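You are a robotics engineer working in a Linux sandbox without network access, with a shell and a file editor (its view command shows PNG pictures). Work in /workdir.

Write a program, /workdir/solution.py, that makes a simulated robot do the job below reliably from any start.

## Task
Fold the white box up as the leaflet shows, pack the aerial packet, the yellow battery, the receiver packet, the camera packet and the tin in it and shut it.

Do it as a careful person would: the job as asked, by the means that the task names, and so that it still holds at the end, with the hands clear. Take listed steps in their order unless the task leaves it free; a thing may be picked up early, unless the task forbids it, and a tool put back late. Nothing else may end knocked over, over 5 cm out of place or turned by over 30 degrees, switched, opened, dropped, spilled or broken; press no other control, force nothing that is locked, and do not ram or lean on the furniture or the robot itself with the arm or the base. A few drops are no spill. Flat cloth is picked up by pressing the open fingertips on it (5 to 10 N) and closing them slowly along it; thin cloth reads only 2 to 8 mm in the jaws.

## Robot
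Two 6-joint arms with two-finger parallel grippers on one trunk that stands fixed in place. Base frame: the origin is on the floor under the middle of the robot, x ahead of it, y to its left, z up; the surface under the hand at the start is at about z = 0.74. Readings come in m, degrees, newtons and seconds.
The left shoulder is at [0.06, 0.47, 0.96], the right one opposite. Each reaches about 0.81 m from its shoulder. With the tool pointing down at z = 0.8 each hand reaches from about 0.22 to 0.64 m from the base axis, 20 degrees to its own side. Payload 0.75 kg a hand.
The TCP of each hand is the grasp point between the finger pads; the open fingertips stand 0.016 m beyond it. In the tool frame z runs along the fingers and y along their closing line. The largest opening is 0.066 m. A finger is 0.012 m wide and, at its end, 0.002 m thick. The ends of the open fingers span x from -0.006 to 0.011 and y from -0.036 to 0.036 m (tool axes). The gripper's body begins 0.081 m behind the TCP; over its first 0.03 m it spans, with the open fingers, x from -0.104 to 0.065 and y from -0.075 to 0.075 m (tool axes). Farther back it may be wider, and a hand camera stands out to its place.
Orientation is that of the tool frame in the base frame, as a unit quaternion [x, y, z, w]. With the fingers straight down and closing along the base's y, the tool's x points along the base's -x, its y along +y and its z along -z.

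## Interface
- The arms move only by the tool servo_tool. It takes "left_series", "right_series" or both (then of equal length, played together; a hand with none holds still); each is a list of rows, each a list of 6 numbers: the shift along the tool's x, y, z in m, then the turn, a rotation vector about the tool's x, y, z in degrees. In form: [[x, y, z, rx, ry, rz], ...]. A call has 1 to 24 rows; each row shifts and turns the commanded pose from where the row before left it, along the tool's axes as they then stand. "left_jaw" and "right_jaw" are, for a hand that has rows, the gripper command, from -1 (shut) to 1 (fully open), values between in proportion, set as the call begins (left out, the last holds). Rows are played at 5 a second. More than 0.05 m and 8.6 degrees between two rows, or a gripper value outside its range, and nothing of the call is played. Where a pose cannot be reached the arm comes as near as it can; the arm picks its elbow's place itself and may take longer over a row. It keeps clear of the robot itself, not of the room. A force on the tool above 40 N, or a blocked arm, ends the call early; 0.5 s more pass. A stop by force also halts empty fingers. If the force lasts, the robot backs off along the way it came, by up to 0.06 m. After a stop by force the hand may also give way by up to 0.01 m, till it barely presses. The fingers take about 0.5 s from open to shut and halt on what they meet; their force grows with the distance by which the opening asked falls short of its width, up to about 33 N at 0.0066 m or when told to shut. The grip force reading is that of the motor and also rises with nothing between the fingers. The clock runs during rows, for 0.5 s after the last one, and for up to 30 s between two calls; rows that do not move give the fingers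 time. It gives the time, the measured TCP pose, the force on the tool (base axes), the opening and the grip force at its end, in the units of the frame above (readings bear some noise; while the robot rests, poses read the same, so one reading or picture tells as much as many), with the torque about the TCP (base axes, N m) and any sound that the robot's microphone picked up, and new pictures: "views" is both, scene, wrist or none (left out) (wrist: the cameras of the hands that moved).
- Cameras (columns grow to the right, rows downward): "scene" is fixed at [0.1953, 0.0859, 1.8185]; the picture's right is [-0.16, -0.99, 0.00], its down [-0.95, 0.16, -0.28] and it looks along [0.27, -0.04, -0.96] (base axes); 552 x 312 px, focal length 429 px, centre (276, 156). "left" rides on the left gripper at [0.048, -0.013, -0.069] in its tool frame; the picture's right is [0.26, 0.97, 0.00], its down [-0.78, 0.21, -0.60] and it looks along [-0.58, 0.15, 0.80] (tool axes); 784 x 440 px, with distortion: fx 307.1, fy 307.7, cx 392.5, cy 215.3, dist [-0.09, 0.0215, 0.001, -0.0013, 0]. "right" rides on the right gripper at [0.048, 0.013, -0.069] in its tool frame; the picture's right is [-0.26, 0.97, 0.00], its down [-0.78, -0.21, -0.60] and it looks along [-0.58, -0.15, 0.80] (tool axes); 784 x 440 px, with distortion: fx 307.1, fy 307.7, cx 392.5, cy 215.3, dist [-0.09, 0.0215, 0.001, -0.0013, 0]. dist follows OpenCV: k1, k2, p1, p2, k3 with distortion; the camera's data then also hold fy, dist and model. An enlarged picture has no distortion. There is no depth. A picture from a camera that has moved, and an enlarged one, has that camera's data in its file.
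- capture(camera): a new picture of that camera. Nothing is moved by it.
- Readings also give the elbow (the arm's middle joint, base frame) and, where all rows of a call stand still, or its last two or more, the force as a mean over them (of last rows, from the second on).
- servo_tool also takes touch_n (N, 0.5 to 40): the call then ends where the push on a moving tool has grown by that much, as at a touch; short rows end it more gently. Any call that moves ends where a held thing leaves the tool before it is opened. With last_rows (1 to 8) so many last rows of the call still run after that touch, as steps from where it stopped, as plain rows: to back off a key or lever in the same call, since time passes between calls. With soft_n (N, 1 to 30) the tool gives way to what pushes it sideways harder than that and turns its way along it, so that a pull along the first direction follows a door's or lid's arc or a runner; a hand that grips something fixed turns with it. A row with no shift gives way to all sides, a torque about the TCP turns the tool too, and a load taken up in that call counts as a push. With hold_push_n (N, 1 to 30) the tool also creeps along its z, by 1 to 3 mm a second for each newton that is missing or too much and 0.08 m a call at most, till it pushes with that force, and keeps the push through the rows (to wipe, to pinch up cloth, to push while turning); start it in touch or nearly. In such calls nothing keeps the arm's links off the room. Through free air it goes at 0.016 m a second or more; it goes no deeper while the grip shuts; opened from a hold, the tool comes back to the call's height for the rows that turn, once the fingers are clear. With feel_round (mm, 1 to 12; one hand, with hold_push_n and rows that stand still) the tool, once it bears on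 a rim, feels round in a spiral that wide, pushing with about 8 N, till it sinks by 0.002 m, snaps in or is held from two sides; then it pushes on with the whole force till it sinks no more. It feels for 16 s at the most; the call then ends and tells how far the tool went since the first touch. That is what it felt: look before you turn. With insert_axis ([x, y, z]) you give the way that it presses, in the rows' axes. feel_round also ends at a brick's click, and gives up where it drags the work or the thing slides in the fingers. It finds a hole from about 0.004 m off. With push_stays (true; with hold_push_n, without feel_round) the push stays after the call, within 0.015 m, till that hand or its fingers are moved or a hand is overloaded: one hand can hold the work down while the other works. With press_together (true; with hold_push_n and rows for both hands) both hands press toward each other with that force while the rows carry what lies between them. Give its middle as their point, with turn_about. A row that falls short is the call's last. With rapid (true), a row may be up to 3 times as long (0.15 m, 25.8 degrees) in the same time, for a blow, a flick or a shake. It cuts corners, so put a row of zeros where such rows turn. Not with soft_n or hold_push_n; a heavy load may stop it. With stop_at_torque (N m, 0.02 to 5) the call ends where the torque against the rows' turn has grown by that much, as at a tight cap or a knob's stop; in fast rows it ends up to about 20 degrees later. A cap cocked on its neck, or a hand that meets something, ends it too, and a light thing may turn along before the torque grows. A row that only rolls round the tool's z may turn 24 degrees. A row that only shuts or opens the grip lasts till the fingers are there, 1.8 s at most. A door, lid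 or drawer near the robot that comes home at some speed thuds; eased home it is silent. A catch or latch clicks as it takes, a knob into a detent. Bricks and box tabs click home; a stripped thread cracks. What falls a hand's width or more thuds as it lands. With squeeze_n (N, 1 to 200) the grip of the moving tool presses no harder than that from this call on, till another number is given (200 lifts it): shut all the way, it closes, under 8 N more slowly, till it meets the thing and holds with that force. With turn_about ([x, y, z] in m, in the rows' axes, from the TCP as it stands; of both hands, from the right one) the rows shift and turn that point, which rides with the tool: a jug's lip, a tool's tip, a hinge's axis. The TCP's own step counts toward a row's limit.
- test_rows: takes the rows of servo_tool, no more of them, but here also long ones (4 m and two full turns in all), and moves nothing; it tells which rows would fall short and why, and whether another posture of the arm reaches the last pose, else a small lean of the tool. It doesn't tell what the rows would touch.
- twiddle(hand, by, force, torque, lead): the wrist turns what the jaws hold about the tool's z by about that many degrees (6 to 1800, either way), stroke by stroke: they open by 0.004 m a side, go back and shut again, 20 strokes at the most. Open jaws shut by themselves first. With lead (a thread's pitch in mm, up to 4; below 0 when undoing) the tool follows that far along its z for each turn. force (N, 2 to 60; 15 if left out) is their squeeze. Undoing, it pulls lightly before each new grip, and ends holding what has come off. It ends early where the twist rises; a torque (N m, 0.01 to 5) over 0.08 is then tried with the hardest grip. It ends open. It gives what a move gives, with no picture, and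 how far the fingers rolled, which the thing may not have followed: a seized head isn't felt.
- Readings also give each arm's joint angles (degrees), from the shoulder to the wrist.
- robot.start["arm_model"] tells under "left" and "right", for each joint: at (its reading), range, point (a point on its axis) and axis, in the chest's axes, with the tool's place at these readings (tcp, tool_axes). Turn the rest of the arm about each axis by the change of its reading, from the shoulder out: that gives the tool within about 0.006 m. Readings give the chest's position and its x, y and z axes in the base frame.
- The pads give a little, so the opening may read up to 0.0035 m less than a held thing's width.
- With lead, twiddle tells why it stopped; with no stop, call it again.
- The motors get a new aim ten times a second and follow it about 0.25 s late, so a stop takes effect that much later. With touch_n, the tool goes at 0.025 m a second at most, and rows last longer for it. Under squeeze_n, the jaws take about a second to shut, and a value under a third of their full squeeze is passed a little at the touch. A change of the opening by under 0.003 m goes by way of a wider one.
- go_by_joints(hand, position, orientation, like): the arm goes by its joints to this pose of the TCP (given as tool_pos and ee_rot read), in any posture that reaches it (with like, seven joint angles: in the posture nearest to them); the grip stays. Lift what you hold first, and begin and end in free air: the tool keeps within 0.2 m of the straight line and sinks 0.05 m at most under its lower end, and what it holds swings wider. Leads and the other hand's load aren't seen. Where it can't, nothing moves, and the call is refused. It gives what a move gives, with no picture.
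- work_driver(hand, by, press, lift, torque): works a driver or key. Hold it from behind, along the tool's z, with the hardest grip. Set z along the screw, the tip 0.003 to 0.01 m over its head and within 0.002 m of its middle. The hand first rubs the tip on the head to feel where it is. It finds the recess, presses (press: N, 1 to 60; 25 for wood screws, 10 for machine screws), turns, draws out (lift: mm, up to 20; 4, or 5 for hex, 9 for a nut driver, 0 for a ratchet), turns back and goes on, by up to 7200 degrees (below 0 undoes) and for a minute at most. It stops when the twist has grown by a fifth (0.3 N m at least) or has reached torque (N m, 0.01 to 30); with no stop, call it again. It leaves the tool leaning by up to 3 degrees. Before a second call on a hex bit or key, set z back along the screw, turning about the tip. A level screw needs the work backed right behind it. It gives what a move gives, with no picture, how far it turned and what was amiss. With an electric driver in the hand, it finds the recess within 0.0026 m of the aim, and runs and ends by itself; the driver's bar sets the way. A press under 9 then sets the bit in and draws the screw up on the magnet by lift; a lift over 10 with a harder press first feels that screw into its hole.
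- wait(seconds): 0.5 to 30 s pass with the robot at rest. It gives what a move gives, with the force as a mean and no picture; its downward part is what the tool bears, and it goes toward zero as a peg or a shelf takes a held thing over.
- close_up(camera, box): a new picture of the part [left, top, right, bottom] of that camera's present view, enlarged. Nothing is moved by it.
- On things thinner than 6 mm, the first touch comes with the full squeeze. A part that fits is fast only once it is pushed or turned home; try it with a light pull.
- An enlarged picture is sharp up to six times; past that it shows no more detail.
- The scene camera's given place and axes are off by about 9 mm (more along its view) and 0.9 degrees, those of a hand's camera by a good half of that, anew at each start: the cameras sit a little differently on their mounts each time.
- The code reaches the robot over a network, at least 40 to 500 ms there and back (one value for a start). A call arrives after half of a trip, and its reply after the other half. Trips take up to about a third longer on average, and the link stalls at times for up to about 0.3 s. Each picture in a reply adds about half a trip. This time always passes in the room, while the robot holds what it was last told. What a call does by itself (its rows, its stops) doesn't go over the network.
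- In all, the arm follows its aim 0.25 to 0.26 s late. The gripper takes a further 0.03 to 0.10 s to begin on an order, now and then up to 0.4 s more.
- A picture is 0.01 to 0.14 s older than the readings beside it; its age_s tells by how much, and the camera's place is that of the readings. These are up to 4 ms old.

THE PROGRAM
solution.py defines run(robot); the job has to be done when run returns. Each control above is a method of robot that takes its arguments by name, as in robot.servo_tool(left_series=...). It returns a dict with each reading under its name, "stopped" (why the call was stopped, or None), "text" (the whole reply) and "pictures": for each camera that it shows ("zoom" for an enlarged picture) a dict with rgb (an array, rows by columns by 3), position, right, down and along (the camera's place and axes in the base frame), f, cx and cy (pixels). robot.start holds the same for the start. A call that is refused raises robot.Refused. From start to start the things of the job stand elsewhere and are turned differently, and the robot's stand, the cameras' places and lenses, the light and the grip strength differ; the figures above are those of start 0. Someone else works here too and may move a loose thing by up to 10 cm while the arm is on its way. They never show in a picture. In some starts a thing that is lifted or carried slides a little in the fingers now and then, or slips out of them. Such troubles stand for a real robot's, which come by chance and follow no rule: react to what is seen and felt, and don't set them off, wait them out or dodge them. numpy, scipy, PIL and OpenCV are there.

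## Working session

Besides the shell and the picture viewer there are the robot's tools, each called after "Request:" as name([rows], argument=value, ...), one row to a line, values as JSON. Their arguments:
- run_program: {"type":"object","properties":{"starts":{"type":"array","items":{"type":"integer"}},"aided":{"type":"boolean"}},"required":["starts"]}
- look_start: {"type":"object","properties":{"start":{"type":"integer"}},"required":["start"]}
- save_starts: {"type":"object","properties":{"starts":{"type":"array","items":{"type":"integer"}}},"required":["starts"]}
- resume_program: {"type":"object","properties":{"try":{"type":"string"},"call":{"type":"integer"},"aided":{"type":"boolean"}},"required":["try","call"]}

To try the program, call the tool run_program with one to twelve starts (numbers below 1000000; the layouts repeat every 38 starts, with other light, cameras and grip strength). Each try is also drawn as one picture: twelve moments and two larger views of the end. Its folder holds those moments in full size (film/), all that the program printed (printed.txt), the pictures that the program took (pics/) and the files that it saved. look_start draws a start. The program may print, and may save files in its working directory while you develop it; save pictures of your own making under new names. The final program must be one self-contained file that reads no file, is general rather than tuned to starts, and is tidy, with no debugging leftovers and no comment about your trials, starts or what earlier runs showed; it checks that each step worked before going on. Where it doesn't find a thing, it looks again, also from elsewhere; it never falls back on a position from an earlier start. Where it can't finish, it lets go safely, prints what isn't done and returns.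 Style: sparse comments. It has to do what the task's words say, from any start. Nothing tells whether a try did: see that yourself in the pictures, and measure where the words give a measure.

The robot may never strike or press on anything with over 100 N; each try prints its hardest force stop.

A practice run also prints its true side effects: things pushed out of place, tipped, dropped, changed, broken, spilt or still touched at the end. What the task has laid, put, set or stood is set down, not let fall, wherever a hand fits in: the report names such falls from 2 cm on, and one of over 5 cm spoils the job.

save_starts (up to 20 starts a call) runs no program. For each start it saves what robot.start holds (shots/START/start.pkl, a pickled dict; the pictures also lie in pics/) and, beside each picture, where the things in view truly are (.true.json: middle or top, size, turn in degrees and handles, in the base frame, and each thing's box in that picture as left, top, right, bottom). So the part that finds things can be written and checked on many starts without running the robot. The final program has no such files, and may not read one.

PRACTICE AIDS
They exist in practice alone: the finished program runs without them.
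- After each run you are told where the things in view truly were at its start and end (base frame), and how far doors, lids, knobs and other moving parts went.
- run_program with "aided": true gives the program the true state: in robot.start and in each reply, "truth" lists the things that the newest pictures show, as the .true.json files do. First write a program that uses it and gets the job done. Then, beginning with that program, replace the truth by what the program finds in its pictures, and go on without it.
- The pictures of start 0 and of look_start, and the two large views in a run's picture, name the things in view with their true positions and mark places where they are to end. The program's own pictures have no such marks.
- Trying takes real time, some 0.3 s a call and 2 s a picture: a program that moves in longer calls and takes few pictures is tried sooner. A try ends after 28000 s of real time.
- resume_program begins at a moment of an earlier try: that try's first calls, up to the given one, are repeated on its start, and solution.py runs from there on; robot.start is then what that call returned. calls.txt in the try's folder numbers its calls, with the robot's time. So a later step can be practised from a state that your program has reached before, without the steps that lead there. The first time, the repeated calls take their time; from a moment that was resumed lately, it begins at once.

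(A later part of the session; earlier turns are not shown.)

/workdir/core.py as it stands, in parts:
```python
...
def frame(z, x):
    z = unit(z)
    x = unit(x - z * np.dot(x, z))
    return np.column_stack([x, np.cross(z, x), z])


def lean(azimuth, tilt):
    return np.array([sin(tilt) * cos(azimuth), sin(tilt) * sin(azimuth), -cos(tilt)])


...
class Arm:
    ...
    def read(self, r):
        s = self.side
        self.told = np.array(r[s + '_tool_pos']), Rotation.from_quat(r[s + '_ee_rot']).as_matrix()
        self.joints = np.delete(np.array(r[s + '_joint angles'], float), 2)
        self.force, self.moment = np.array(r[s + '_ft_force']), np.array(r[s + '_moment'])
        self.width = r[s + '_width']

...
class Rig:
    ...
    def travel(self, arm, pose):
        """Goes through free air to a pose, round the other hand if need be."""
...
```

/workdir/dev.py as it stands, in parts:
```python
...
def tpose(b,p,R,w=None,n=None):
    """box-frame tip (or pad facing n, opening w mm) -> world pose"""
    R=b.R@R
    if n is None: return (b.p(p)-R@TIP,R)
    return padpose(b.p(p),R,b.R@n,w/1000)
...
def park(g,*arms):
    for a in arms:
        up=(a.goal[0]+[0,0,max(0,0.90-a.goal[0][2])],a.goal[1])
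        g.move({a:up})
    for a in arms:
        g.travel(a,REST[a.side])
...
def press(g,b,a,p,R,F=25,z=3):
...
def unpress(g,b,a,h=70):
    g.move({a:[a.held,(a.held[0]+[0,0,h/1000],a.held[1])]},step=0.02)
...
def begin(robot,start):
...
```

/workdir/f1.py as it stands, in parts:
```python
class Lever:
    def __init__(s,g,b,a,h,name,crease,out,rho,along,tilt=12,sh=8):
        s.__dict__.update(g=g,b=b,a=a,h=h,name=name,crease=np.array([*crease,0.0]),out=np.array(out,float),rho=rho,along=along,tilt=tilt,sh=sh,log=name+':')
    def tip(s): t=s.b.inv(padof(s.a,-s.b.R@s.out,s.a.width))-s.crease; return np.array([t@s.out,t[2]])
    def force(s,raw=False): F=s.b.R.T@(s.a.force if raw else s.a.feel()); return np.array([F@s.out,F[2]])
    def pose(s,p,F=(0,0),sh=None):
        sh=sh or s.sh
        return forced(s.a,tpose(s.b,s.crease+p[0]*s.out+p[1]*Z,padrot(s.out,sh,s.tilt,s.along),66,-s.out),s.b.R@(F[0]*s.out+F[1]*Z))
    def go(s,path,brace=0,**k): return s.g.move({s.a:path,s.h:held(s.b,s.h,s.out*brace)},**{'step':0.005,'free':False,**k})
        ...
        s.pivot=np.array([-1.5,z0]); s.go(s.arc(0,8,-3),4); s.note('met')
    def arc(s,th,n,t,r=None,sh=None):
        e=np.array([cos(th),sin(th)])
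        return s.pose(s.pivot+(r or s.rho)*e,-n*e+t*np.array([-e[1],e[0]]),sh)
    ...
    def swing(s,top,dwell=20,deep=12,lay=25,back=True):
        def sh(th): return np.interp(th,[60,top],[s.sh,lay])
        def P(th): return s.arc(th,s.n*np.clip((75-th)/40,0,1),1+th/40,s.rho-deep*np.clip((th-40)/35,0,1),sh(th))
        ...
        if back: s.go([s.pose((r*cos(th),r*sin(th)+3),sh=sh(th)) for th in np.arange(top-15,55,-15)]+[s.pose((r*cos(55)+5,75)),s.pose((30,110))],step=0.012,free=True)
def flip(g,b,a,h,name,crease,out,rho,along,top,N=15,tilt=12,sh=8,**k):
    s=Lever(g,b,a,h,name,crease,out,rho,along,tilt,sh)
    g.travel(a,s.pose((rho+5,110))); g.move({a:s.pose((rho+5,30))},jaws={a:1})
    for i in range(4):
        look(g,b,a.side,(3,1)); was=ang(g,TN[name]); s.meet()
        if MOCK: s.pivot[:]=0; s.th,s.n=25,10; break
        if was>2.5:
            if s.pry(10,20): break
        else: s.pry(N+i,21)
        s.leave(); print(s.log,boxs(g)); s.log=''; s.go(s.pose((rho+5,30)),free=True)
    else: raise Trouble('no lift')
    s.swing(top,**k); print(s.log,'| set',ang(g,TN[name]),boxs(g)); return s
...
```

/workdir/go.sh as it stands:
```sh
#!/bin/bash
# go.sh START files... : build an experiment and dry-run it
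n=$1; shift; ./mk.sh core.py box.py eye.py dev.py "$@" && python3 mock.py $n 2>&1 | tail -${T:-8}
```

Request:
resume_program(try="043_start9", call=256, aided=true)

```text
start 9: the program ran to its end; ended at 561 s after 141 calls; force stops 0; side effects: none; picture: runs/045_start9/film.png
truly, at the start (base frame, m): white box middle [0.406, -0.065, 0.741], turned -5.0 degrees; aerial packet middle [0.555, 0.364, 0.751], turned 133.0 degrees; white box inside top [0.407, -0.064, 0.743], turned -5.0 degrees; yellow battery middle [0.314, -0.41, 0.75], turned 108.0 degrees; receiver packet middle [0.301, 0.372, 0.75], turned -95.0 degrees; camera packet middle [0.367, 0.508, 0.751], turned -70.0 degrees; tin middle [0.48, -0.374, 0.751], turned -159.0 degrees; white box lid flap middle [0.432, 0.236, 0.741], turned to 0.0 degrees (shut 90.0, open 0.0); white box lid middle [0.424, 0.14, 0.741], turned to 0.0 degrees (shut 90.0, open 0.0); white box left lid wing middle [0.309, 0.153, 0.741], turned to 0.0 degrees (shut 90.0, open 0.0); white box right lid wing middle [0.539, 0.134, 0.741], turned to 0.0 degrees (shut 90.0, open 0.0); white box left front ear middle [0.272, -0.162, 0.741], turned to -0.0 degrees (shut 90.0, open 0.0); white box back wall middle [0.415, 0.04, 0.741], turned to -0.0 degrees (shut 90.0, open 0.0); white box front wall middle [0.397, -0.171, 0.741], turned to -0.0 degrees (shut 90.0, open 0.0); white box wall top middle [0.395, -0.198, 0.741], turned to -0.0 degrees (shut 90.0, open 0.0); white box left side middle [0.281, -0.055, 0.741], turned to 0.0 degrees (shut 90.0, open 0.0)
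truly, at the end (base frame, m): white box middle [0.404, -0.059, 0.742], turned -3.0 degrees; aerial packet middle [0.555, 0.364, 0.751], turned 133.0 degrees; white box inside top [0.404, -0.057, 0.743], turned -3.0 degrees; yellow battery middle [0.314, -0.41, 0.75], turned 108.0 degrees; receiver packet middle [0.301, 0.372, 0.75], turned -95.0 degrees; camera packet middle [0.367, 0.508, 0.751], turned -70.0 degrees; tin middle [0.48, -0.374, 0.751], turned -159.0 degrees; white box wall top middle [0.4, -0.137, 0.79], turned to 79.2 degrees (shut 90.0, open 0.0); white box lid flap middle [0.42, 0.243, 0.742], turned to 0.2 degrees (shut 90.0, open 0.0); white box front wall middle [0.4, -0.141, 0.766], turned to 89.5 degrees (shut 90.0, open 0.0); white box left lid wing middle [0.319, 0.155, 0.76], turned to 90.3 degrees (shut 90.0, open 0.0); white box inner wall middle [0.4, -0.134, 0.767], turned to 99.8 degrees (shut 90.0, open 0.0); white box right front ear middle [0.473, -0.141, 0.766], turned to 89.6 degrees (shut 90.0, open 0.0); white box lid middle [0.415, 0.147, 0.741], turned to 0.0 degrees (shut 90.0, open 0.0); white box right lid wing middle [0.511, 0.145, 0.76], turned to 93.4 degrees (shut 90.0, open 0.0); white box left side middle [0.303, -0.053, 0.766], turned to 88.8 degrees (shut 90.0, open 0.0)
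truly, parts that move: white box lid flap turns from 90 (shut) to 0 (open) degrees: 0 at the start, 0 to 0.2 on the way, 0.2 at the end; white box lid turns from 90 (shut) to 0 (open) degrees: 0 at the start, -0.1 to 0.2 on the way, 0 at the end; white box left lid wing turns from 90 (shut) to 0 (open) degrees: 0 at the start, 0 to 154.5 on the way, 90.3 at the end; white box right lid wing turns from 90 (shut) to 0 (open) degrees: 0 at the start, 0 to 159.6 on the way, 93.4 at the end; white box left front ear turns from 90 (shut) to 0 (open) degrees: -0 at the start, -0 to 89.6 on the way, 89.6 at the end; white box back wall turns from 90 (shut) to 0 (open) degrees: -0 at the start, -0.7 to 1.3 on the way, -0 at the end; white box front wall turns from 90 (shut) to 0 (open) degrees: -0 at the start, -0 to 89.8 on the way, 89.5 at the end; white box wall top turns from 90 (shut) to 0 (open) degrees: -0 at the start, -0 to 79.4 on the way, 79.2 at the end
far back ear [28 74 21]F[-4 4 3]w66:110.5/88.7 [43 148 17]F[5 -3 -3]w66:54.9/88.7 [94 47 19]F[-6 6 2]w66:135.9/88.7 [99 46 17]F[-2 -0 -2]w14:170.0/88.7 set 90.8 88.7 [408, -62, 745] -4 0
>> left hand out of reach, approached as far as the arm can: row 1 (row 1: the arm can't take that pose from this
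near back ear [-28 71 21]F[-3 4 1]w66:122.4/88.7 [-43 144 18]F[3 -3 -3]w66:61.4/88.7 [-92 47 22]F[-3 5 1]w66:123.6/88.7 [-99 43 19]F[5 -9 -4]w45:129.2/88.8 set 84.2 89.0 [406, -60, 745] -2 1
press z=7.0 12:[1 0 16][2 2 16] 18:[3 6 22][4 7 21] 21:[6 11 24][7 12 24]
near wing: met[40 0][18 18]:0.3 0/0/8>17 0/1/7>13 2/2/8>14 1/2/9>14 4/5/10>13 6/8/11>14 8/10/12>15 13/13/12>14 16/16/13>13 18/19/14>15 22/23/14>13 n=14 r=40 L[16 9 23] set[50 13][-2 -2]:6.5 [403, -63, 742] -4 0
 met[39 0][17 11]:6.2 1/6/8>16 2/7/5>6 2/8/7>12 5/11/6>7 7/12/8>13 12/18/6>6 14/20/9>10 19/24/9>8 22/28/10>11 n=10 r=39 L[12 6 24] [14 28][8 4]:70.4 [-8 27][5 1]:110.1 [-26 15][4 4]:153.5 | set 90.4 [402, -63, 742] -4 0
far wing: met[38 4][20 -3]:2.2 3/4/8>16 7/8/8>14 12/12/8>18 13/12/6>15 16/16/6>15 22/22/7>14 n=7 r=38 L[-2 2 28] set[50 20][-6 1]:4.8 [402, -62, 742] -3 0
 met[38 5][19 -1]:7.8 7/11/8>11 8/12/7>15 9/14/4>10 11/15/4>12 15/19/3>11 18/22/2>11 20/24/1>9 24/27/2>8 n=2 r=38 L[-2 -3 26] [14 36][10 -0]:67.6 [-10 33][1 3]:108.8 [-28 15][-2 3]:158.4 | set 93.4 [403, -62, 742] -3 0
```

```bash
cd /workdir
tail -1 runs/045_start9/calls.txt; python3 - <<'E'
s=open('f1.py').read()
s=s.replace("rho,along,tilt=12):","rho,along,tilt=12,sh=8):").replace("tilt=tilt,log=","tilt=tilt,sh=sh,log=")
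s=s.replace("def pose(s,p,F=(0,0),sh=8):\n","def pose(s,p,F=(0,0),sh=None):\n        sh=sh or s.sh\n").replace("r=None,sh=8):","r=None,sh=None):").replace("[60,top],[8,lay]","[60,top],[s.sh,lay]")
s=s.replace("N=15,tilt=12,**k):\n    s=Lever(g,b,a,h,name,crease,out,rho,along,tilt)","N=15,tilt=12,sh=8,**k):\n    s=Lever(g,b,a,h,name,crease,out,rho,along,tilt,sh)")
open('f1.py','w').write(s)
E
cat > e24.py <<'E'
def run(robot):
    g,b=begin(robot,9); L,R=g.arms['left'],g.arms['right']
    RR=frame(lean(65,42),-Y)
    g.travel(R,tpose(b,[0,190,130],RR)); press(g,b,R,[-10,215],RR,26)
    flip(g,b,L,R,'flap',(25,282.6),Y,40.2,-X,168,N=18,tilt=25,sh=14,dwell=20,deep=10,lay=40)
    park(g,L); unpress(g,b,R); park(g,R)
E
T=22 ./go.sh 9 f1.py e24.py | grep -v table
```

```text
397 560.7 s go_by_joints
  call 15 left ['limit [  25.   47.   69.   27.   82. -173.]']
  call 16 left ['limit [  24.   51.   71.   36.   79. -181.]']
  call 18 left ['limit [  22.   51.   72.   43.   78. -191.]']
mock ok: calls 24 time 61 pictures 0
```

```bash
cd /workdir && ls && cat core.py
```

```text
__pycache__
a1.py
a2.py
a3.py
a4.py
a5.py
box.py
cal
core.py
dev.py
e1.py
e10.py
e11.py
e12.py
e13.py
e14.py
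e15.py
e16.py
e17.py
e18.py
e19.py
e2.py
e20.py
e21.py
e22.py
e23.py
e24.py
e3.py
e4.py
e5.py
e6.py
e7.py
e8.py
e9.py
eye.py
f1.py
flat.py
go.sh
kin.py
lay.py
mk.sh
mock.py
mont.py
off.py
ortho.py
pics
pr.sh
runs
shots
solution.py
start0
v
import math
import numpy as np
import cv2
from scipy.spatial.transform import Rotation

TABLE = 0.74
SIGN = {'left': -1.0, 'right': 1.0}
SHOULDER = {'left': np.array([0.06, 0.47, 0.96]), 'right': np.array([0.06, -0.47, 0.96])}
LIMITS = np.array([[-175, 175], [-104, 70], [2, 178], [-175, 175], [-105, 126], [-175, 175]], float)
UPPER, FORE, WRIST = np.array([0.0595, 0.0, 0.3]), 0.3, 0.1997
TIP = np.array([0.003, 0.0, 0.016])


class Trouble(Exception):
    pass


# ---------------------------------------------------------------- geometry

def sin(a):
    return math.sin(math.radians(a))


def cos(a):
    return math.cos(math.radians(a))


def ry(a):
    return np.array([[cos(a), 0, sin(a)], [0, 1, 0], [-sin(a), 0, cos(a)]])


def rz(a):
    return np.array([[cos(a), -sin(a), 0], [sin(a), cos(a), 0], [0, 0, 1]])


def rexp(v):
    return cv2.Rodrigues(np.asarray(v, float))[0]


def rlog(R):
    return Rotation.from_matrix(R).as_rotvec()


def unit(v):
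    v = np.asarray(v, float)
    return v / np.linalg.norm(v)


def wrap(a):
    return (a + 180) % 360 - 180


def frame(z, x):
    z = unit(z)
    x = unit(x - z * np.dot(x, z))
    return np.column_stack([x, np.cross(z, x), z])


def lean(azimuth, tilt):
    return np.array([sin(tilt) * cos(azimuth), sin(tilt) * sin(azimuth), -cos(tilt)])


def links(side, q):
    s = SIGN[side]
    R = rz(s * q[0]) @ ry(q[1])
    elbow = SHOULDER[side] + R @ UPPER
    R = R @ ry(q[2])
    wrist = elbow + FORE * R[:, 2]
    R = R @ rz(s * q[3]) @ ry(q[4]) @ rz(s * q[5])
    return elbow, wrist, wrist + WRIST * R[:, 2], R


def forward(side, q):
    return links(side, q)[2:]


def inverse(side, pose, near=None):
    p, R = pose[:2]
    s = SIGN[side]
    w = p - WRIST * R[:, 2] - SHOULDER[side]
    a, off = math.hypot(UPPER[0], UPPER[2]), math.atan2(UPPER[0], UPPER[2])
    d = np.linalg.norm(w)
    if d > a + FORE - 0.002 or d < 0.1:
        return None
    q0 = math.degrees(math.atan2(w[1], w[0]))
    q1 = math.degrees(math.atan2(math.hypot(w[0], w[1]), w[2]) - math.acos((d * d + a * a - FORE ** 2) / (2 * a * d)) - off)
    q2 = math.degrees(math.acos((d * d - a * a - FORE ** 2) / (2 * a * FORE)) + off)
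    M = (rz(q0) @ ry(q1 + q2)).T @ R
    q3 = math.degrees(math.atan2(M[1, 2], M[0, 2]))
    q4 = math.degrees(math.acos(min(1.0, max(-1.0, M[2, 2]))))
    q5 = math.degrees(math.atan2(M[2, 1], -M[2, 0]))
    q = np.array([s * q0, q1, q2, s * q3, q4, s * q5])
    if near is None:
        return q
    both = [q, q * [1, 1, 1, 1, -1, 1] + [0, 0, 0, 180, 0, 180]]
    both = [near + wrap(c - near) for c in both]
    return min(both, key=lambda c: abs(c - near)[3:].sum())


def jacobian(side, q):
    p, R = forward(side, q)
    J = np.zeros((6, 6))
    for i, e in enumerate(np.eye(6)):
        p1, R1 = forward(side, q + 0.01 * e)
        J[:, i] = np.r_[p1 - p, rlog(R1 @ R.T)] / math.radians(0.01)
    return J


def blend(a, b, t):
    return a[0] + t * (b[0] - a[0]), a[1] @ rexp(t * rlog(a[1].T @ b[1]))


def gap(a, b):
    return np.linalg.norm(a[0] - b[0]), math.degrees(np.linalg.norm(rlog(a[1].T @ b[1])))


def hull(side, pose, width):
    """Balls (x, y, z, radius) that cover a hand and its forearm."""
    balls = [(0, y, -0.098, 0.03) for y in (-0.046, 0, 0.046)]
    balls += [(-0.076, 0, -0.105, 0.033), (-0.04, 0, -0.11, 0.026), (0.05, 0.013 * SIGN[side], -0.075, 0.018),
              (0, 0, -0.14, 0.042), (0, 0, -0.2, 0.05)]
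    for s in (-1, 1):
        balls += [(0.002, s * (width / 2 + y), z, r) for y, z, r in
                  ((0.001, 0.011, 0.006), (0.002, -0.002, 0.008), (0.004, -0.02, 0.011), (0.007, -0.045, 0.016), (0.009, -0.07, 0.021))]
    balls = np.array(balls)
    balls[:, :3] = balls[:, :3] @ pose[1].T + pose[0]
    q = inverse(side, pose)
    if q is None:
        return balls
    elbow, wrist = links(side, q)[:2]
    return np.vstack([balls] + [np.r_[wrist + t * (elbow - wrist), 0.045] for t in (0.2, 0.4, 0.6)])


def clearance(a, b):
    return (np.linalg.norm(a[:, None, :3] - b[None, :, :3], axis=2) - a[:, None, 3] - b[None, :, 3]).min()


# ---------------------------------------------------------------- arms

REST = {side: (np.array([0.36, -0.27 * s, 0.95]), np.diag([-1.0, 1, -1])) for side, s in SIGN.items()}


class Arm:
    """One arm: its readings, its commanded pose and a model of the give and play in its joints."""

    STIFFNESS = np.array([140.0, 265.0, 230.0, 40.0, 54.0, 20.0])
    FRICTION = np.array([0.5, 4.0, 1.8, 0.15, 0.2, 0.2])

    def __init__(self, side, reading):
        self.side = side
        self.offset, self.heading = np.zeros(6), np.zeros(6)
        self.read(reading)
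        self.halt()

    def read(self, r):
        s = self.side
        self.told = np.array(r[s + '_tool_pos']), Rotation.from_quat(r[s + '_ee_rot']).as_matrix()
        self.joints = np.delete(np.array(r[s + '_joint angles'], float), 2)
        self.force, self.moment = np.array(r[s + '_ft_force']), np.array(r[s + '_moment'])
        self.width = r[s + '_width']

    @property
    def q(self):
        return self.joints + self.offset

    @property
    def pose(self):
        return forward(self.side, self.q)

    def halt(self):
        self.command, self.goal, self.load = self.told, self.pose, np.zeros(3)

    def correct(self, offset):
        """Takes on new joint offsets; the goal stays the place that the arm was sent to."""
        q = inverse(self.side, self.goal, self.q)
        self.goal = forward(self.side, (self.q if q is None else q) + offset - self.offset)
        self.offset = offset

    def levers(self, q, point=TIP):
        """The joints' torques for each newton at a point of the tool."""
        J = jacobian(self.side, q)
        return J[:3].T + np.cross(J[3:].T, forward(self.side, q)[1] @ point)

    def feel(self, point=TIP):
        """The force on a point of the tool, trusting most the joints that have least friction."""
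        torques = jacobian(self.side, self.joints).T @ np.r_[self.force, self.moment]
        return np.linalg.lstsq(self.levers(self.joints, point) / self.FRICTION[:, None], torques / self.FRICTION, rcond=None)[0]

    def lag(self, q, heading):
        """Where the joints come to rest relative to their command."""
        elbow, wrist, tcp, _ = links(self.side, q)
        out = rz(SIGN[self.side] * q[0])[:, 0]
        r1, r2, r3 = (elbow - SHOULDER[self.side]) @ out, (wrist - elbow) @ out, (tcp - wrist) @ out
        load1, load2 = 2.07 * r1 + 1.26 * r2 + 0.44 * r3, 1.26 * r2 + 0.44 * r3
        rising = np.array([-0.13, 0.6 * load1 - 0.3, -0.2, 0, -0.2, 0])
        falling = np.array([0.2, 3.2 * load1 - 0.3, 0.15 + 1.5 * load2, 0, 0.2, 0])
        lag = np.where(heading > 0, rising, np.where(heading < 0, falling, (rising + falling) / 2))
        if abs(q[4]) < 10:
            lag[4] = 0
        return lag

    def aim(self, q, heading, load=None):
        give = 0 if load is None else np.degrees(self.levers(q) @ load / self.STIFFNESS)
        return forward(self.side, q - self.offset - self.lag(q, heading) + give)

    def anchor(self):
        """After a move through free air the readings tell where the command stands."""
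        self.command = self.aim(self.q, self.heading)

    def commands(self, steps):
        """For each wanted pose and push: a command that takes up the play (or None), and the command that gets there."""
        last = inverse(self.side, self.goal, self.q)
        last = self.q if last is None else last
        out, q = [], last if self.load.any() else self.q
        for p, R, load in steps:
            want = inverse(self.side, (p, R), last)
            if want is None:
                raise Trouble('a pose is out of reach')
            moves = abs(want - q) > 0.08
            heading = np.where(moves, np.sign(want - q), self.heading)
            turned = (heading != self.heading)[1:3].any()
            out.append((self.aim(last, heading, self.load) if turned else None, self.aim(want, heading, load)))
            q, last, self.heading, self.load = np.where(moves, want, q), want, heading, load
        return out


class Rig:
    """Both arms behind one move call."""

    def __init__(self, robot):
        self.robot = robot
        self.arms = {s: Arm(s, robot.start) for s in SIGN}
        self.reply = robot.start
        self.heard = []

    def take(self, reply):
        self.reply = reply
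        for arm in self.arms.values():
            arm.read(reply)
        self.heard += [line for line in reply['text'].split('\n') if 'click' in line]
        return reply

    def jump(self, arm, pose):
        q = inverse(arm.side, pose)
        if q is None:
            raise Trouble('a pose is out of reach')
        aim = arm.aim(q, np.zeros(6))
        self.take(self.robot.go_by_joints(hand=arm.side, position=aim[0].tolist(), like=np.insert(q, 2, 0).tolist(),
                                          orientation=Rotation.from_matrix(aim[1]).as_quat().tolist()))
        arm.command, arm.goal, arm.heading, arm.load = aim, pose[:2], np.zeros(6), np.zeros(3)

    def room(self, arm, poses):
        """The least distance from the other hand on a way by joints through these poses."""
        other = next(a for a in self.arms.values() if a is not arm)
        still = hull(other.side, other.pose, other.width)
        stops = [arm.q] + [inverse(arm.side, pose) for pose in poses]
        if any(q is None for q in stops):
            return -1
        return min(clearance(hull(arm.side, forward(arm.side, q), arm.width), still)
                   for a, b in zip(stops, stops[1:]) for q in np.linspace(a, b, 12))

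    def travel(self, arm, pose):
        """Goes through free air to a pose, round the other hand if need be."""
        aside = np.array([0, -0.13 * SIGN[arm.side], 0.03])
        out, back = (arm.goal[0] + aside, arm.goal[1]), (pose[0] + aside, pose[1])
        ways = [[pose], [out, back, pose], [out, REST[arm.side], back, pose], [REST[arm.side], pose]]
        enough = min(0.025, self.room(arm, [arm.pose]), -1 if inverse(arm.side, pose) is None else self.apart(arm, pose)) - 0.003
        for stop in next((w for w in ways if self.room(arm, w) >= enough), max(ways, key=lambda w: self.room(arm, w))):
            self.jump(arm, stop)

    def apart(self, arm, pose):
        other = next(a for a in self.arms.values() if a is not arm)
        return clearance(hull(arm.side, pose, arm.width), hull(other.side, other.pose, other.width))

    def move(self, paths, step=0.035, turn=7.0, jaws=None, rest=0, free=True, **options):
        """Leads each arm through its poses, which may end with a force to exert. Returns why it was stopped, or None."""
        paths = {a: [(*p, np.zeros(3))[:3] for p in (path if isinstance(path, list) else [path])] for a, path in paths.items()}
        fine = {a: [] for a in paths}
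        at = {a: (*a.goal, a.load) for a in paths}
        for k in range(max(len(p) for p in paths.values())):
            to = {a: p[min(k, len(p) - 1)] for a, p in paths.items()}
            sizes = [np.r_[gap(at[a], to[a]), np.linalg.norm(to[a][2] - at[a][2])] / (step, turn, 5) for a in paths]
            n = max(1, math.ceil(np.max(sizes) - 1e-6))
            for a in paths:
                fine[a] += [(*blend(at[a], to[a], t), (1 - t) * at[a][2] + t * to[a][2]) for t in np.arange(1, n + 1) / n]
            at = to
        planned = {a: a.commands(fine[a]) for a in paths}
        series = {a: [a.command] for a in paths}
        for k in range(len(next(iter(fine.values())))):
            if any(planned[a][k][0] is not None for a in paths):
                self.extend(series, {a: planned[a][k][0] or series[a][-1] for a in paths})
            self.extend(series, {a: planned[a][k][1] for a in paths})
        rows = {a: [[float(v) for v in np.r_[u[1].T @ (w[0] - u[0]), np.degrees(rlog(u[1].T @ w[1]))]]
                    for u, w in zip(s, s[1:])] + [[0.0] * 6] * rest for a, s in series.items()}
        for a, value in (jaws or {}).items():
            options[a.side + '_jaw'] = float(value)
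        views = options.pop('views', 'none')
        total = len(next(iter(rows.values())))
        for i in range(0, total, 24):
            chunk = {a.side + '_series': r[i:i + 24] for a, r in rows.items()}
            reply = self.take(self.robot.servo_tool(**chunk, **options, views=views if i + 24 >= total else 'none'))
            short = 'out of reach' in reply['text']
            if reply['stopped'] or short:
                for a in self.arms.values() if reply['stopped'] else paths:
                    a.halt()
                return reply['stopped'] or [line for line in reply['text'].split('\n') if 'out of reach' in line][0]
        for a in paths:
            a.command, a.goal = series[a][-1], at[a][:2]
            if free and not a.load.any():
                a.anchor()
        return None

    @staticmethod
    def extend(series, to):
        n = max(1, *(math.ceil(max(np.divide(gap(s[-1], to[a]), (0.049, 8.4)))) for a, s in series.items()))
        for a, s in series.items():
            last = s[-1]
            s += [blend(last, to[a], (i + 1) / n) for i in range(n)]
```

```bash
cd /workdir && cat box.py eye.py
```

```text
from core import *

# ---------------------------------------------------------------- the box
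# Its frame: origin under the middle of the floor, y toward the lid, z up; millimetres.

CARD = 3.0
X, Y, Z = np.eye(3)


def both(half):
    return half + [(-x, y) for x, y in half[::-1]]


def blank():
    """Each panel: its parent, a point of its crease, its outward direction and its outline in the flat."""
    panels = {
        'floor': (None, None, None, both([(101.5, -81.7), (101.5, 81.6)])),
        'front': ('floor', (0, -81.7), -Y, both([(103.1, -81.7), (103.1, -129.6)])),
        'rim': ('front', (0, -129.6), -Y, both([(99, -129.6), (98.6, -136.5)])),
        'inner': ('rim', (0, -136.5), -Y, both([(98.6, -136.5), (96, -182.7), (73.4, -182.7), (71.5, -185.6),
                                                (40.5, -185.6), (38.7, -182.7)])),
        'back': ('floor', (0, 81.6), Y, both([(101.9, 81.6), (101.9, 129.6)])),
        'lid': ('back', (0, 129.6), Y, both([(97.9, 129.6), (97.9, 282.6)])),
        'flap': ('lid', (0, 282.6), Y, both([(92.7, 282.6), (80.8, 322.8)]))}
    for s, name in ((-1, 'near'), (1, 'far')):
        for part, parent, crease, out, outline in (
                ('side', 'floor', (101.5, 0), s * X, [(101.5, -78.3), (149.7, -78.3), (149.7, 78.3), (101.5, 78.3)]),
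                ('front ear', name + ' side', (0, -78.3), -Y,
                 [(105.1, -78.3), (105.1, -138.4), (138, -138.4), (147.8, -118.5), (147.8, -78.3)]),
                ('back ear', name + ' side', (0, 78.3), Y,
                 [(105.1, 78.3), (105.1, 133.7), (138, 133.7), (147.8, 113.6), (147.8, 78.3)]),
                ('wing', 'lid', (97.1, 0), s * X, [(97.1, 136.6), (105.6, 138), (113.1, 142.6), (120.8, 151.2),
                                                  (129.1, 164.1), (137.4, 180.1), (137.4, 260.8), (97.1, 276.6)])):
            panels[name + ' ' + part] = (parent, (s * crease[0], crease[1]), out, [(s * x, y) for x, y in outline])
    return panels


PANELS = blank()


def spin(axis, angle):
    return rexp(unit(axis) * math.radians(angle))


def panel_frame(name, angles):
    """Turn and shift that take a panel from the flat blank to its folded place."""
    parent, crease, out, _ = PANELS[name]
    if parent is None:
        return np.eye(3), np.zeros(3)
    R, p = panel_frame(parent, angles)
    Q = spin(np.cross(out, Z), angles[name])
    pivot = np.array([*crease, CARD / 2])
    return R @ Q, p + R @ (pivot - Q @ pivot)
from box import *

# ---------------------------------------------------------------- seeing

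class View:
    """A picture and its lens."""

    def __init__(self, picture):
        self.rgb = picture['rgb']
        self.soft = cv2.GaussianBlur(self.rgb.astype(np.float32), (0, 0), 0.7)
        self.focal = np.array([picture['f'], picture.get('fy', picture['f'])])
        self.centre = np.array([picture['cx'], picture['cy']]) - 0.5
        self.dist = np.array(picture.get('dist', np.zeros(5)), float)
        axes = np.array([picture['right'], picture['down'], picture['along']], float).T
        self.pose = np.array(picture['position'], float), Rotation.from_matrix(axes).as_matrix()

    def project(self, points, pose):
        d = (points - pose[0]) @ pose[1]
        x, y = np.moveaxis(d[..., :2] / np.maximum(d[..., 2:], 1e-3), -1, 0)
        k1, k2, p1, p2, _ = self.dist
        r = np.minimum(x * x + y * y, 4)
        g = 1 + k1 * r + k2 * r * r
        bent = np.stack([x * g + 2 * p1 * x * y + p2 * (r + 2 * x * x), y * g + p1 * (r + 2 * y * y) + 2 * p2 * x * y], -1)
        return self.centre + self.focal * bent

    def rays(self, pixels, pose):
        K = np.array([[self.focal[0], 0, self.centre[0]], [0, self.focal[1], self.centre[1]], [0, 0, 1]])
        flat = cv2.undistortPoints(np.asarray(pixels, float).reshape(-1, 1, 2), K, self.dist)[:, 0]
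        return np.c_[flat, np.ones(len(flat))] @ pose[1].T

    def inside(self, pixels, margin=4):
        return ((pixels > margin) & (pixels < np.array(self.rgb.shape[1::-1]) - 1 - margin)).all(-1)

    def across(self, points, along, out, pose):
        """Pixels of edge points, the unit normals there, and how a point's shift moves it along its normal."""
        uv = self.project(points, pose)
        slopes = np.stack([self.project(points + 0.05 * e, pose) - uv for e in np.eye(3)], -1) / 0.05
        t = np.einsum('nij,nj->ni', slopes, along)
        n = np.c_[t[:, 1], -t[:, 0]] / (np.linalg.norm(t, axis=1)[:, None] + 1e-9)
        n *= np.sign(np.einsum('ni,nij,nj->n', n, slopes, out))[:, None]
        return uv, n, np.einsum('ni,nij->nj', n, slopes)

    def profiles(self, uv, n, reach):
        at = (uv[:, None] + np.arange(-reach, reach + 1)[None, :, None] * n[:, None]).astype(np.float32)
        return cv2.remap(self.soft, at[..., 0], at[..., 1], cv2.INTER_LINEAR, borderMode=cv2.BORDER_REPLICATE)


def peak(score, slope):
    """Per row: the best column, refined on the slope and counted from the middle, and its score."""
    i = np.arange(len(score))
    k = np.clip(score.argmax(1), 2, score.shape[1] - 3)
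    k = k - 1 + np.stack([slope[i, k + d] for d in (-1, 0, 1)], 1).argmax(1)
    a, b, c = (slope[i, k + d] for d in (-1, 0, 1))
    return k - score.shape[1] // 2 + np.clip(0.5 * (a - c) / np.minimum(a - 2 * b + c, -1e-6), -1, 1), score.max(1)


def solve(J, miss, weight, prior, offset):
    """One step of weighted least squares against a prior's precision; also the covariance that is left."""
    cover = np.linalg.inv(J.T @ (J * weight[:, None]) + prior)
    return cover @ (J.T @ (weight * miss) - prior @ offset), cover


def find_mount(view, side, width):
    """The hand camera's pose in the tool frame (mm), from the outline of the fingers; None if they do not show."""
    s = SIGN[side]
    given = np.array([47.8, 12.7 * s, -68.8]), frame([-0.5767, -0.1532 * s, 0.8025], np.array([-0.2562 * s, 0.9666, 0]))
    points, along, out = [], [], []
    for y in (-1, 1):
        for start, way, length, normal in (((-0.4, 0, 15.8), (1, 0, 0), 7, Z), ((-2.6, 0.2, 13.8), (-0.37, 0.1, -1), 20, -X),
                                           ((8.9, 3.4, 11.8), (0.2, 0.455, -1), 18, X)):
            way = np.array(way) * [1, y, 1]
            points += [np.multiply(start, [1, y, 1]) + [0, y * width * 500, 0] + t * way for t in np.linspace(0, length, 8)]
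            along += [way] * 8
            out += [normal] * 8
    points, along, out = np.array(points), np.array(along), np.array(out)
    best, prior = (42, None), np.diag(np.array([5, 4, 6, 0.003, 0.003, 0.005]) ** -2)
    for guess in ((0, 0, 0), (6, 0, 0), (-6, 0, 0), (0, 0, 8), (0, 0, -8)):
        x = np.r_[guess, 0.0, 0, 0]
        for reach in (35, 25, 15, 10, 6, 4, 4):
            pose = given[0] + x[:3], rexp(x[3:]) @ given[1]
            uv, n, g = view.across(points, along, out, pose)
            grey = view.profiles(uv, n, reach + 2).mean(2)
            miss, score = peak(np.log((grey[:, 4:] + 12) / (grey[:, :-4] + 12)), grey[:, 3:-1] - grey[:, 1:-3])
            J, loose = np.c_[-g, np.cross(g, points - pose[0])], max(0.4, reach / 4 - 1)
            x += solve(J, miss, (score > 0.3) / (loose ** 2 + miss ** 2), prior, x)[0]
        hits = ((score > 0.3) & (abs(miss) < 0.8)).sum()
        best = max(best, (hits, (given[0] + x[:3], rexp(x[3:]) @ given[1])), key=lambda c: c[0])
    return best[1]


def cut_edges():
    """Points along the blank's cut edges: panel number, place, direction and outward normal."""
    shapes = {name: np.array(panel[3], np.float32) for name, panel in PANELS.items()}
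    rows = []
    for i, (name, shape) in enumerate(shapes.items()):
        joined = [shapes[k] for k in PANELS if PANELS[k][0] == name or PANELS[name][0] == k]
        for a, b in zip(shape.astype(float), np.roll(shape, -1, 0).astype(float)):
            length = np.linalg.norm(b - a)
            t = (b - a) / length
            n = np.array([t[1], -t[0]])
            n *= -cv2.pointPolygonTest(shape, tuple((a + b) / 2 + 0.5 * n), False)
            count = int(length / 5)
            for k in range(count if length > 8 else 0):
                p = a + t * (2 + (length - 4) * (k + 0.5) / count)
                if all(cv2.pointPolygonTest(other, tuple(p + 0.5 * n), True) < -0.7 for other in joined):
                    rows.append([i, *p, 0, *t, 0, *n, 0])
    rows += [[0, s * x, y, 0, 1, 0, 0, 0, out, 0] for s in (-1, 1) for x in range(42, 72, 7) for y, out in ((-77.7, 1), (-73, -1))]
    rows += [[0, s * x, -75.3, 0, 0, 1, 0, s * out, 0, 0] for s in (-1, 1) for x, out in ((37.6, 1), (74.4, -1))]
    rows = np.array(rows)
    return rows[:, 0].astype(int), rows[:, 1:4], rows[:, 4:7], rows[:, 7:]


NAMES = list(PANELS)
EDGES = cut_edges()


def carried(name):
    """The panels that turn with this one."""
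    return [name] + [k for child in NAMES if PANELS[child][0] == name for k in carried(child)]


def outline_masks():
    masks = np.zeros((len(NAMES), 540, 320), np.uint8)
    for mask, name in zip(masks, NAMES):
        cv2.fillPoly(mask, [np.round(np.array(PANELS[name][3]) + [160, 200]).astype(np.int32)], 1)
    return masks


MASKS = outline_masks()


def hidden(points, eye, frames, owner=None):
    """Which points lie behind a panel, seen from the eye."""
    covered = np.zeros(len(points), bool)
    for i, (R, p) in enumerate(frames):
        a, b = (eye - p) @ R, (points - p) @ R
        for face in (0.2, CARD - 0.2):
            t = (face - a[2]) / (b[:, 2] - a[2] + 1e-9)
            hit = np.clip(np.round(a[:2] + t[:, None] * (b[:, :2] - a[:2]) + [160, 200]), 0, [319, 539]).astype(int)
            covered |= (t > 0) & (t < 0.995) & (MASKS[i, hit[:, 1], hit[:, 0]] > 0) & (owner != i)
    return covered


class Fit:
    """Fits the box's edges, where white card meets brown, to a picture.

    place(x) is the camera's pose in the box frame after a change x of some unknowns, whose covariance is cover;
    doubt gives the spread of each crease angle that is to be found as well."""

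    def __init__(self, view, place, cover, angles, doubt):
        self.view, self.angles, self.free = view, dict(angles), list(doubt)
        n = len(cover)
        before = np.diag(np.r_[np.zeros(n), np.square([doubt[k] for k in self.free])])
        before[:n, :n] = cover
        prior, x = np.linalg.inv(before), np.zeros(len(before))
        self.pose = place(x[:n])
        moves = np.array([np.r_[p - self.pose[0], rlog(R @ self.pose[1].T)] for p, R in map(place, np.eye(n) * 0.01)]).T / 0.01
        for scale in (1, 1, 0.7, 0.5, 0.3, 0.2, 0.1, 0.05, 0, 0):
            J = self.predict(moves)
            loose = np.hypot(np.minimum(scale * np.sqrt(((J @ before) * J).sum(1)), 20), 1.5)
            miss, found = self.measure(loose)
            step = np.zeros(len(x))
            for _ in range(4):
                step, after = solve(J, miss, 0.3 * found / ((0.45 * loose) ** 2 + (miss - J @ step) ** 2), prior, x)
            x += step
            self.pose = place(x[:n])
            self.angles.update({k: angles[k] + v for k, v in zip(self.free, x[n:])})
        self.hits = found & (abs(miss - J @ step) < 1.5)
        self.change, self.cover = x[:n], after[:n, :n]
        self.spread = dict(zip(self.free, np.sqrt(np.diag(after)[n:])))

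    def predict(self, moves):
        """Finds the edge points that show, and how they move across their edges with the unknowns."""
        frames = [panel_frame(name, self.angles) for name in NAMES]
        owner, flat, along, out = EDGES
        R, p = (np.array([f[k] for f in frames])[owner] for k in (0, 1))
        points = np.einsum('nij,nj->ni', R, flat) + p
        facing = ((self.pose[0] - points) * R[:, :, 2]).sum(1) - CARD / 2
        points += CARD * (facing > 0)[:, None] * R[:, :, 2]
        sight = points - self.pose[0]
        far = np.linalg.norm(sight, axis=1)
        shown = (sight @ self.pose[1][:, 2] > 0.45 * far) & (abs(facing) > 0.12 * far)
        shown &= self.view.inside(self.view.project(points, self.pose)) & ~hidden(points, self.pose[0], frames, owner)
        if not shown.any():
            raise Trouble('the box is not in view')
        points, self.owner = points[shown], owner[shown]
        along, out = (np.einsum('nij,nj->ni', R[shown], v[shown]) for v in (along, out))
        self.pixels, self.normals, g = self.view.across(points, along, out, self.pose)
        J = [np.c_[-g, np.cross(g, points - self.pose[0])] @ moves]
        for name in self.free:
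            R, p = frames[NAMES.index(name)]
            axis, pivot = R @ np.cross(PANELS[name][2], Z), R @ [*PANELS[name][1], CARD / 2] + p
            member = np.isin(self.owner, [NAMES.index(k) for k in carried(name)])
            J.append(np.radians((np.cross(axis, points - pivot) * g).sum(1) * member)[:, None])
        return np.hstack(J)

    def measure(self, loose):
        reach = int(2.2 * loose.max()) + 1
        v = self.view.profiles(self.pixels, self.normals, reach + 3) + 6
        blue, brown = v[..., 2], np.log(v[..., 0] / v[..., 2])
        outer = np.maximum(brown[:, 6:], brown[:, 5:-1])
        slope = (blue[:, 2:-4] - blue[:, 4:-2]) / (blue[:, :-6] + blue[:, 6:])
        edge = (outer - brown[:, :-6] > 0.2) & (blue[:, :-6] > 45) & (blue[:, :-6] > 1.25 * blue[:, 5:-1]) & (v[:, 5:-1, 0] > 40)
        near = np.exp(-0.125 * (np.arange(-reach, reach + 1) / loose[:, None]) ** 2)
        miss, score = peak(np.where(edge & (near > 0.5), np.minimum(slope, 0.25), 0) * near, slope)
        return miss, score > 0.05


class World:
    """What is known of the arms' joint offsets, the scene camera's offsets and the box's place and angles."""

    PARTS = {'left': slice(0, 6), 'right': slice(6, 12), 'scene': slice(12, 18), 'box': slice(18, 21)}

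    def __init__(self, rig):
        self.rig = rig
        self.state = np.zeros(21)
        self.cover = np.diag(np.square([0.7, 0.7, 0.7, 2.5, 2, 2.5] * 2 + [6, 6, 10, 0.7, 0.7, 0.7] + [1, 1, 1]))
        self.angles = dict.fromkeys(NAMES, 0.0)
        self.mounts = {}

    @property
    def c(self):
        return np.r_[self.state[18:20] / 1000, TABLE]

    @property
    def R(self):
        return rz(self.state[20])

    def p(self, point):
        return self.c + self.R @ np.asarray(point, float) / 1000

    def inv(self, point):
        return (point - self.c) @ self.R * 1000

    def loosen(self, shift, turn):
        """The box may have moved by about so many millimetres and degrees."""
        self.cover[18:, 18:] += np.diag(np.square([shift, shift, turn]))

    def camera(self, name, view, state):
        """A camera's pose in the base frame, in millimetres."""
        own = state[self.PARTS[name]]
        if name == 'scene':
            return view.pose[0] * 1000 + own[:3], rexp(np.radians(own[3:])) @ view.pose[1]
        p, R = forward(name, view.joints + own)
        mount = self.mounts[name]
        return p * 1000 + R @ mount[0], R @ mount[1]

    def shoot(self, name):
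        self.rig.take(self.rig.robot.wait(seconds=0.6))
        view = View(self.rig.robot.capture(camera=name)['pictures'][name])
        if name in SIGN:
            view.joints = self.rig.arms[name].joints
        return view

    def fit(self, name, view, doubt=None, angles=None):
        def place(x):
            state = self.state + x[:21]
            p, R = self.camera(name, view, state)
            turn = rz(state[20]).T
            return turn @ (p + x[21:24] - [*state[18:20], TABLE * 1000]), turn @ rexp(np.radians(x[24:])) @ R

        cover = np.diag(np.square([0] * 21 + ([0.7] * 3 + [0.25] * 3 if name in SIGN else [0.1] * 3 + [0.02] * 3)))
        cover[:21, :21] = self.cover
        return Fit(view, place, cover, {**self.angles, **(angles or {})}, doubt or {})

    def accept(self, fit):
        self.state, self.cover, self.angles = self.state + fit.change[:21], fit.cover[:21, :21], fit.angles
        for side, arm in self.rig.arms.items():
            arm.correct(self.state[self.PARTS[side]])
```

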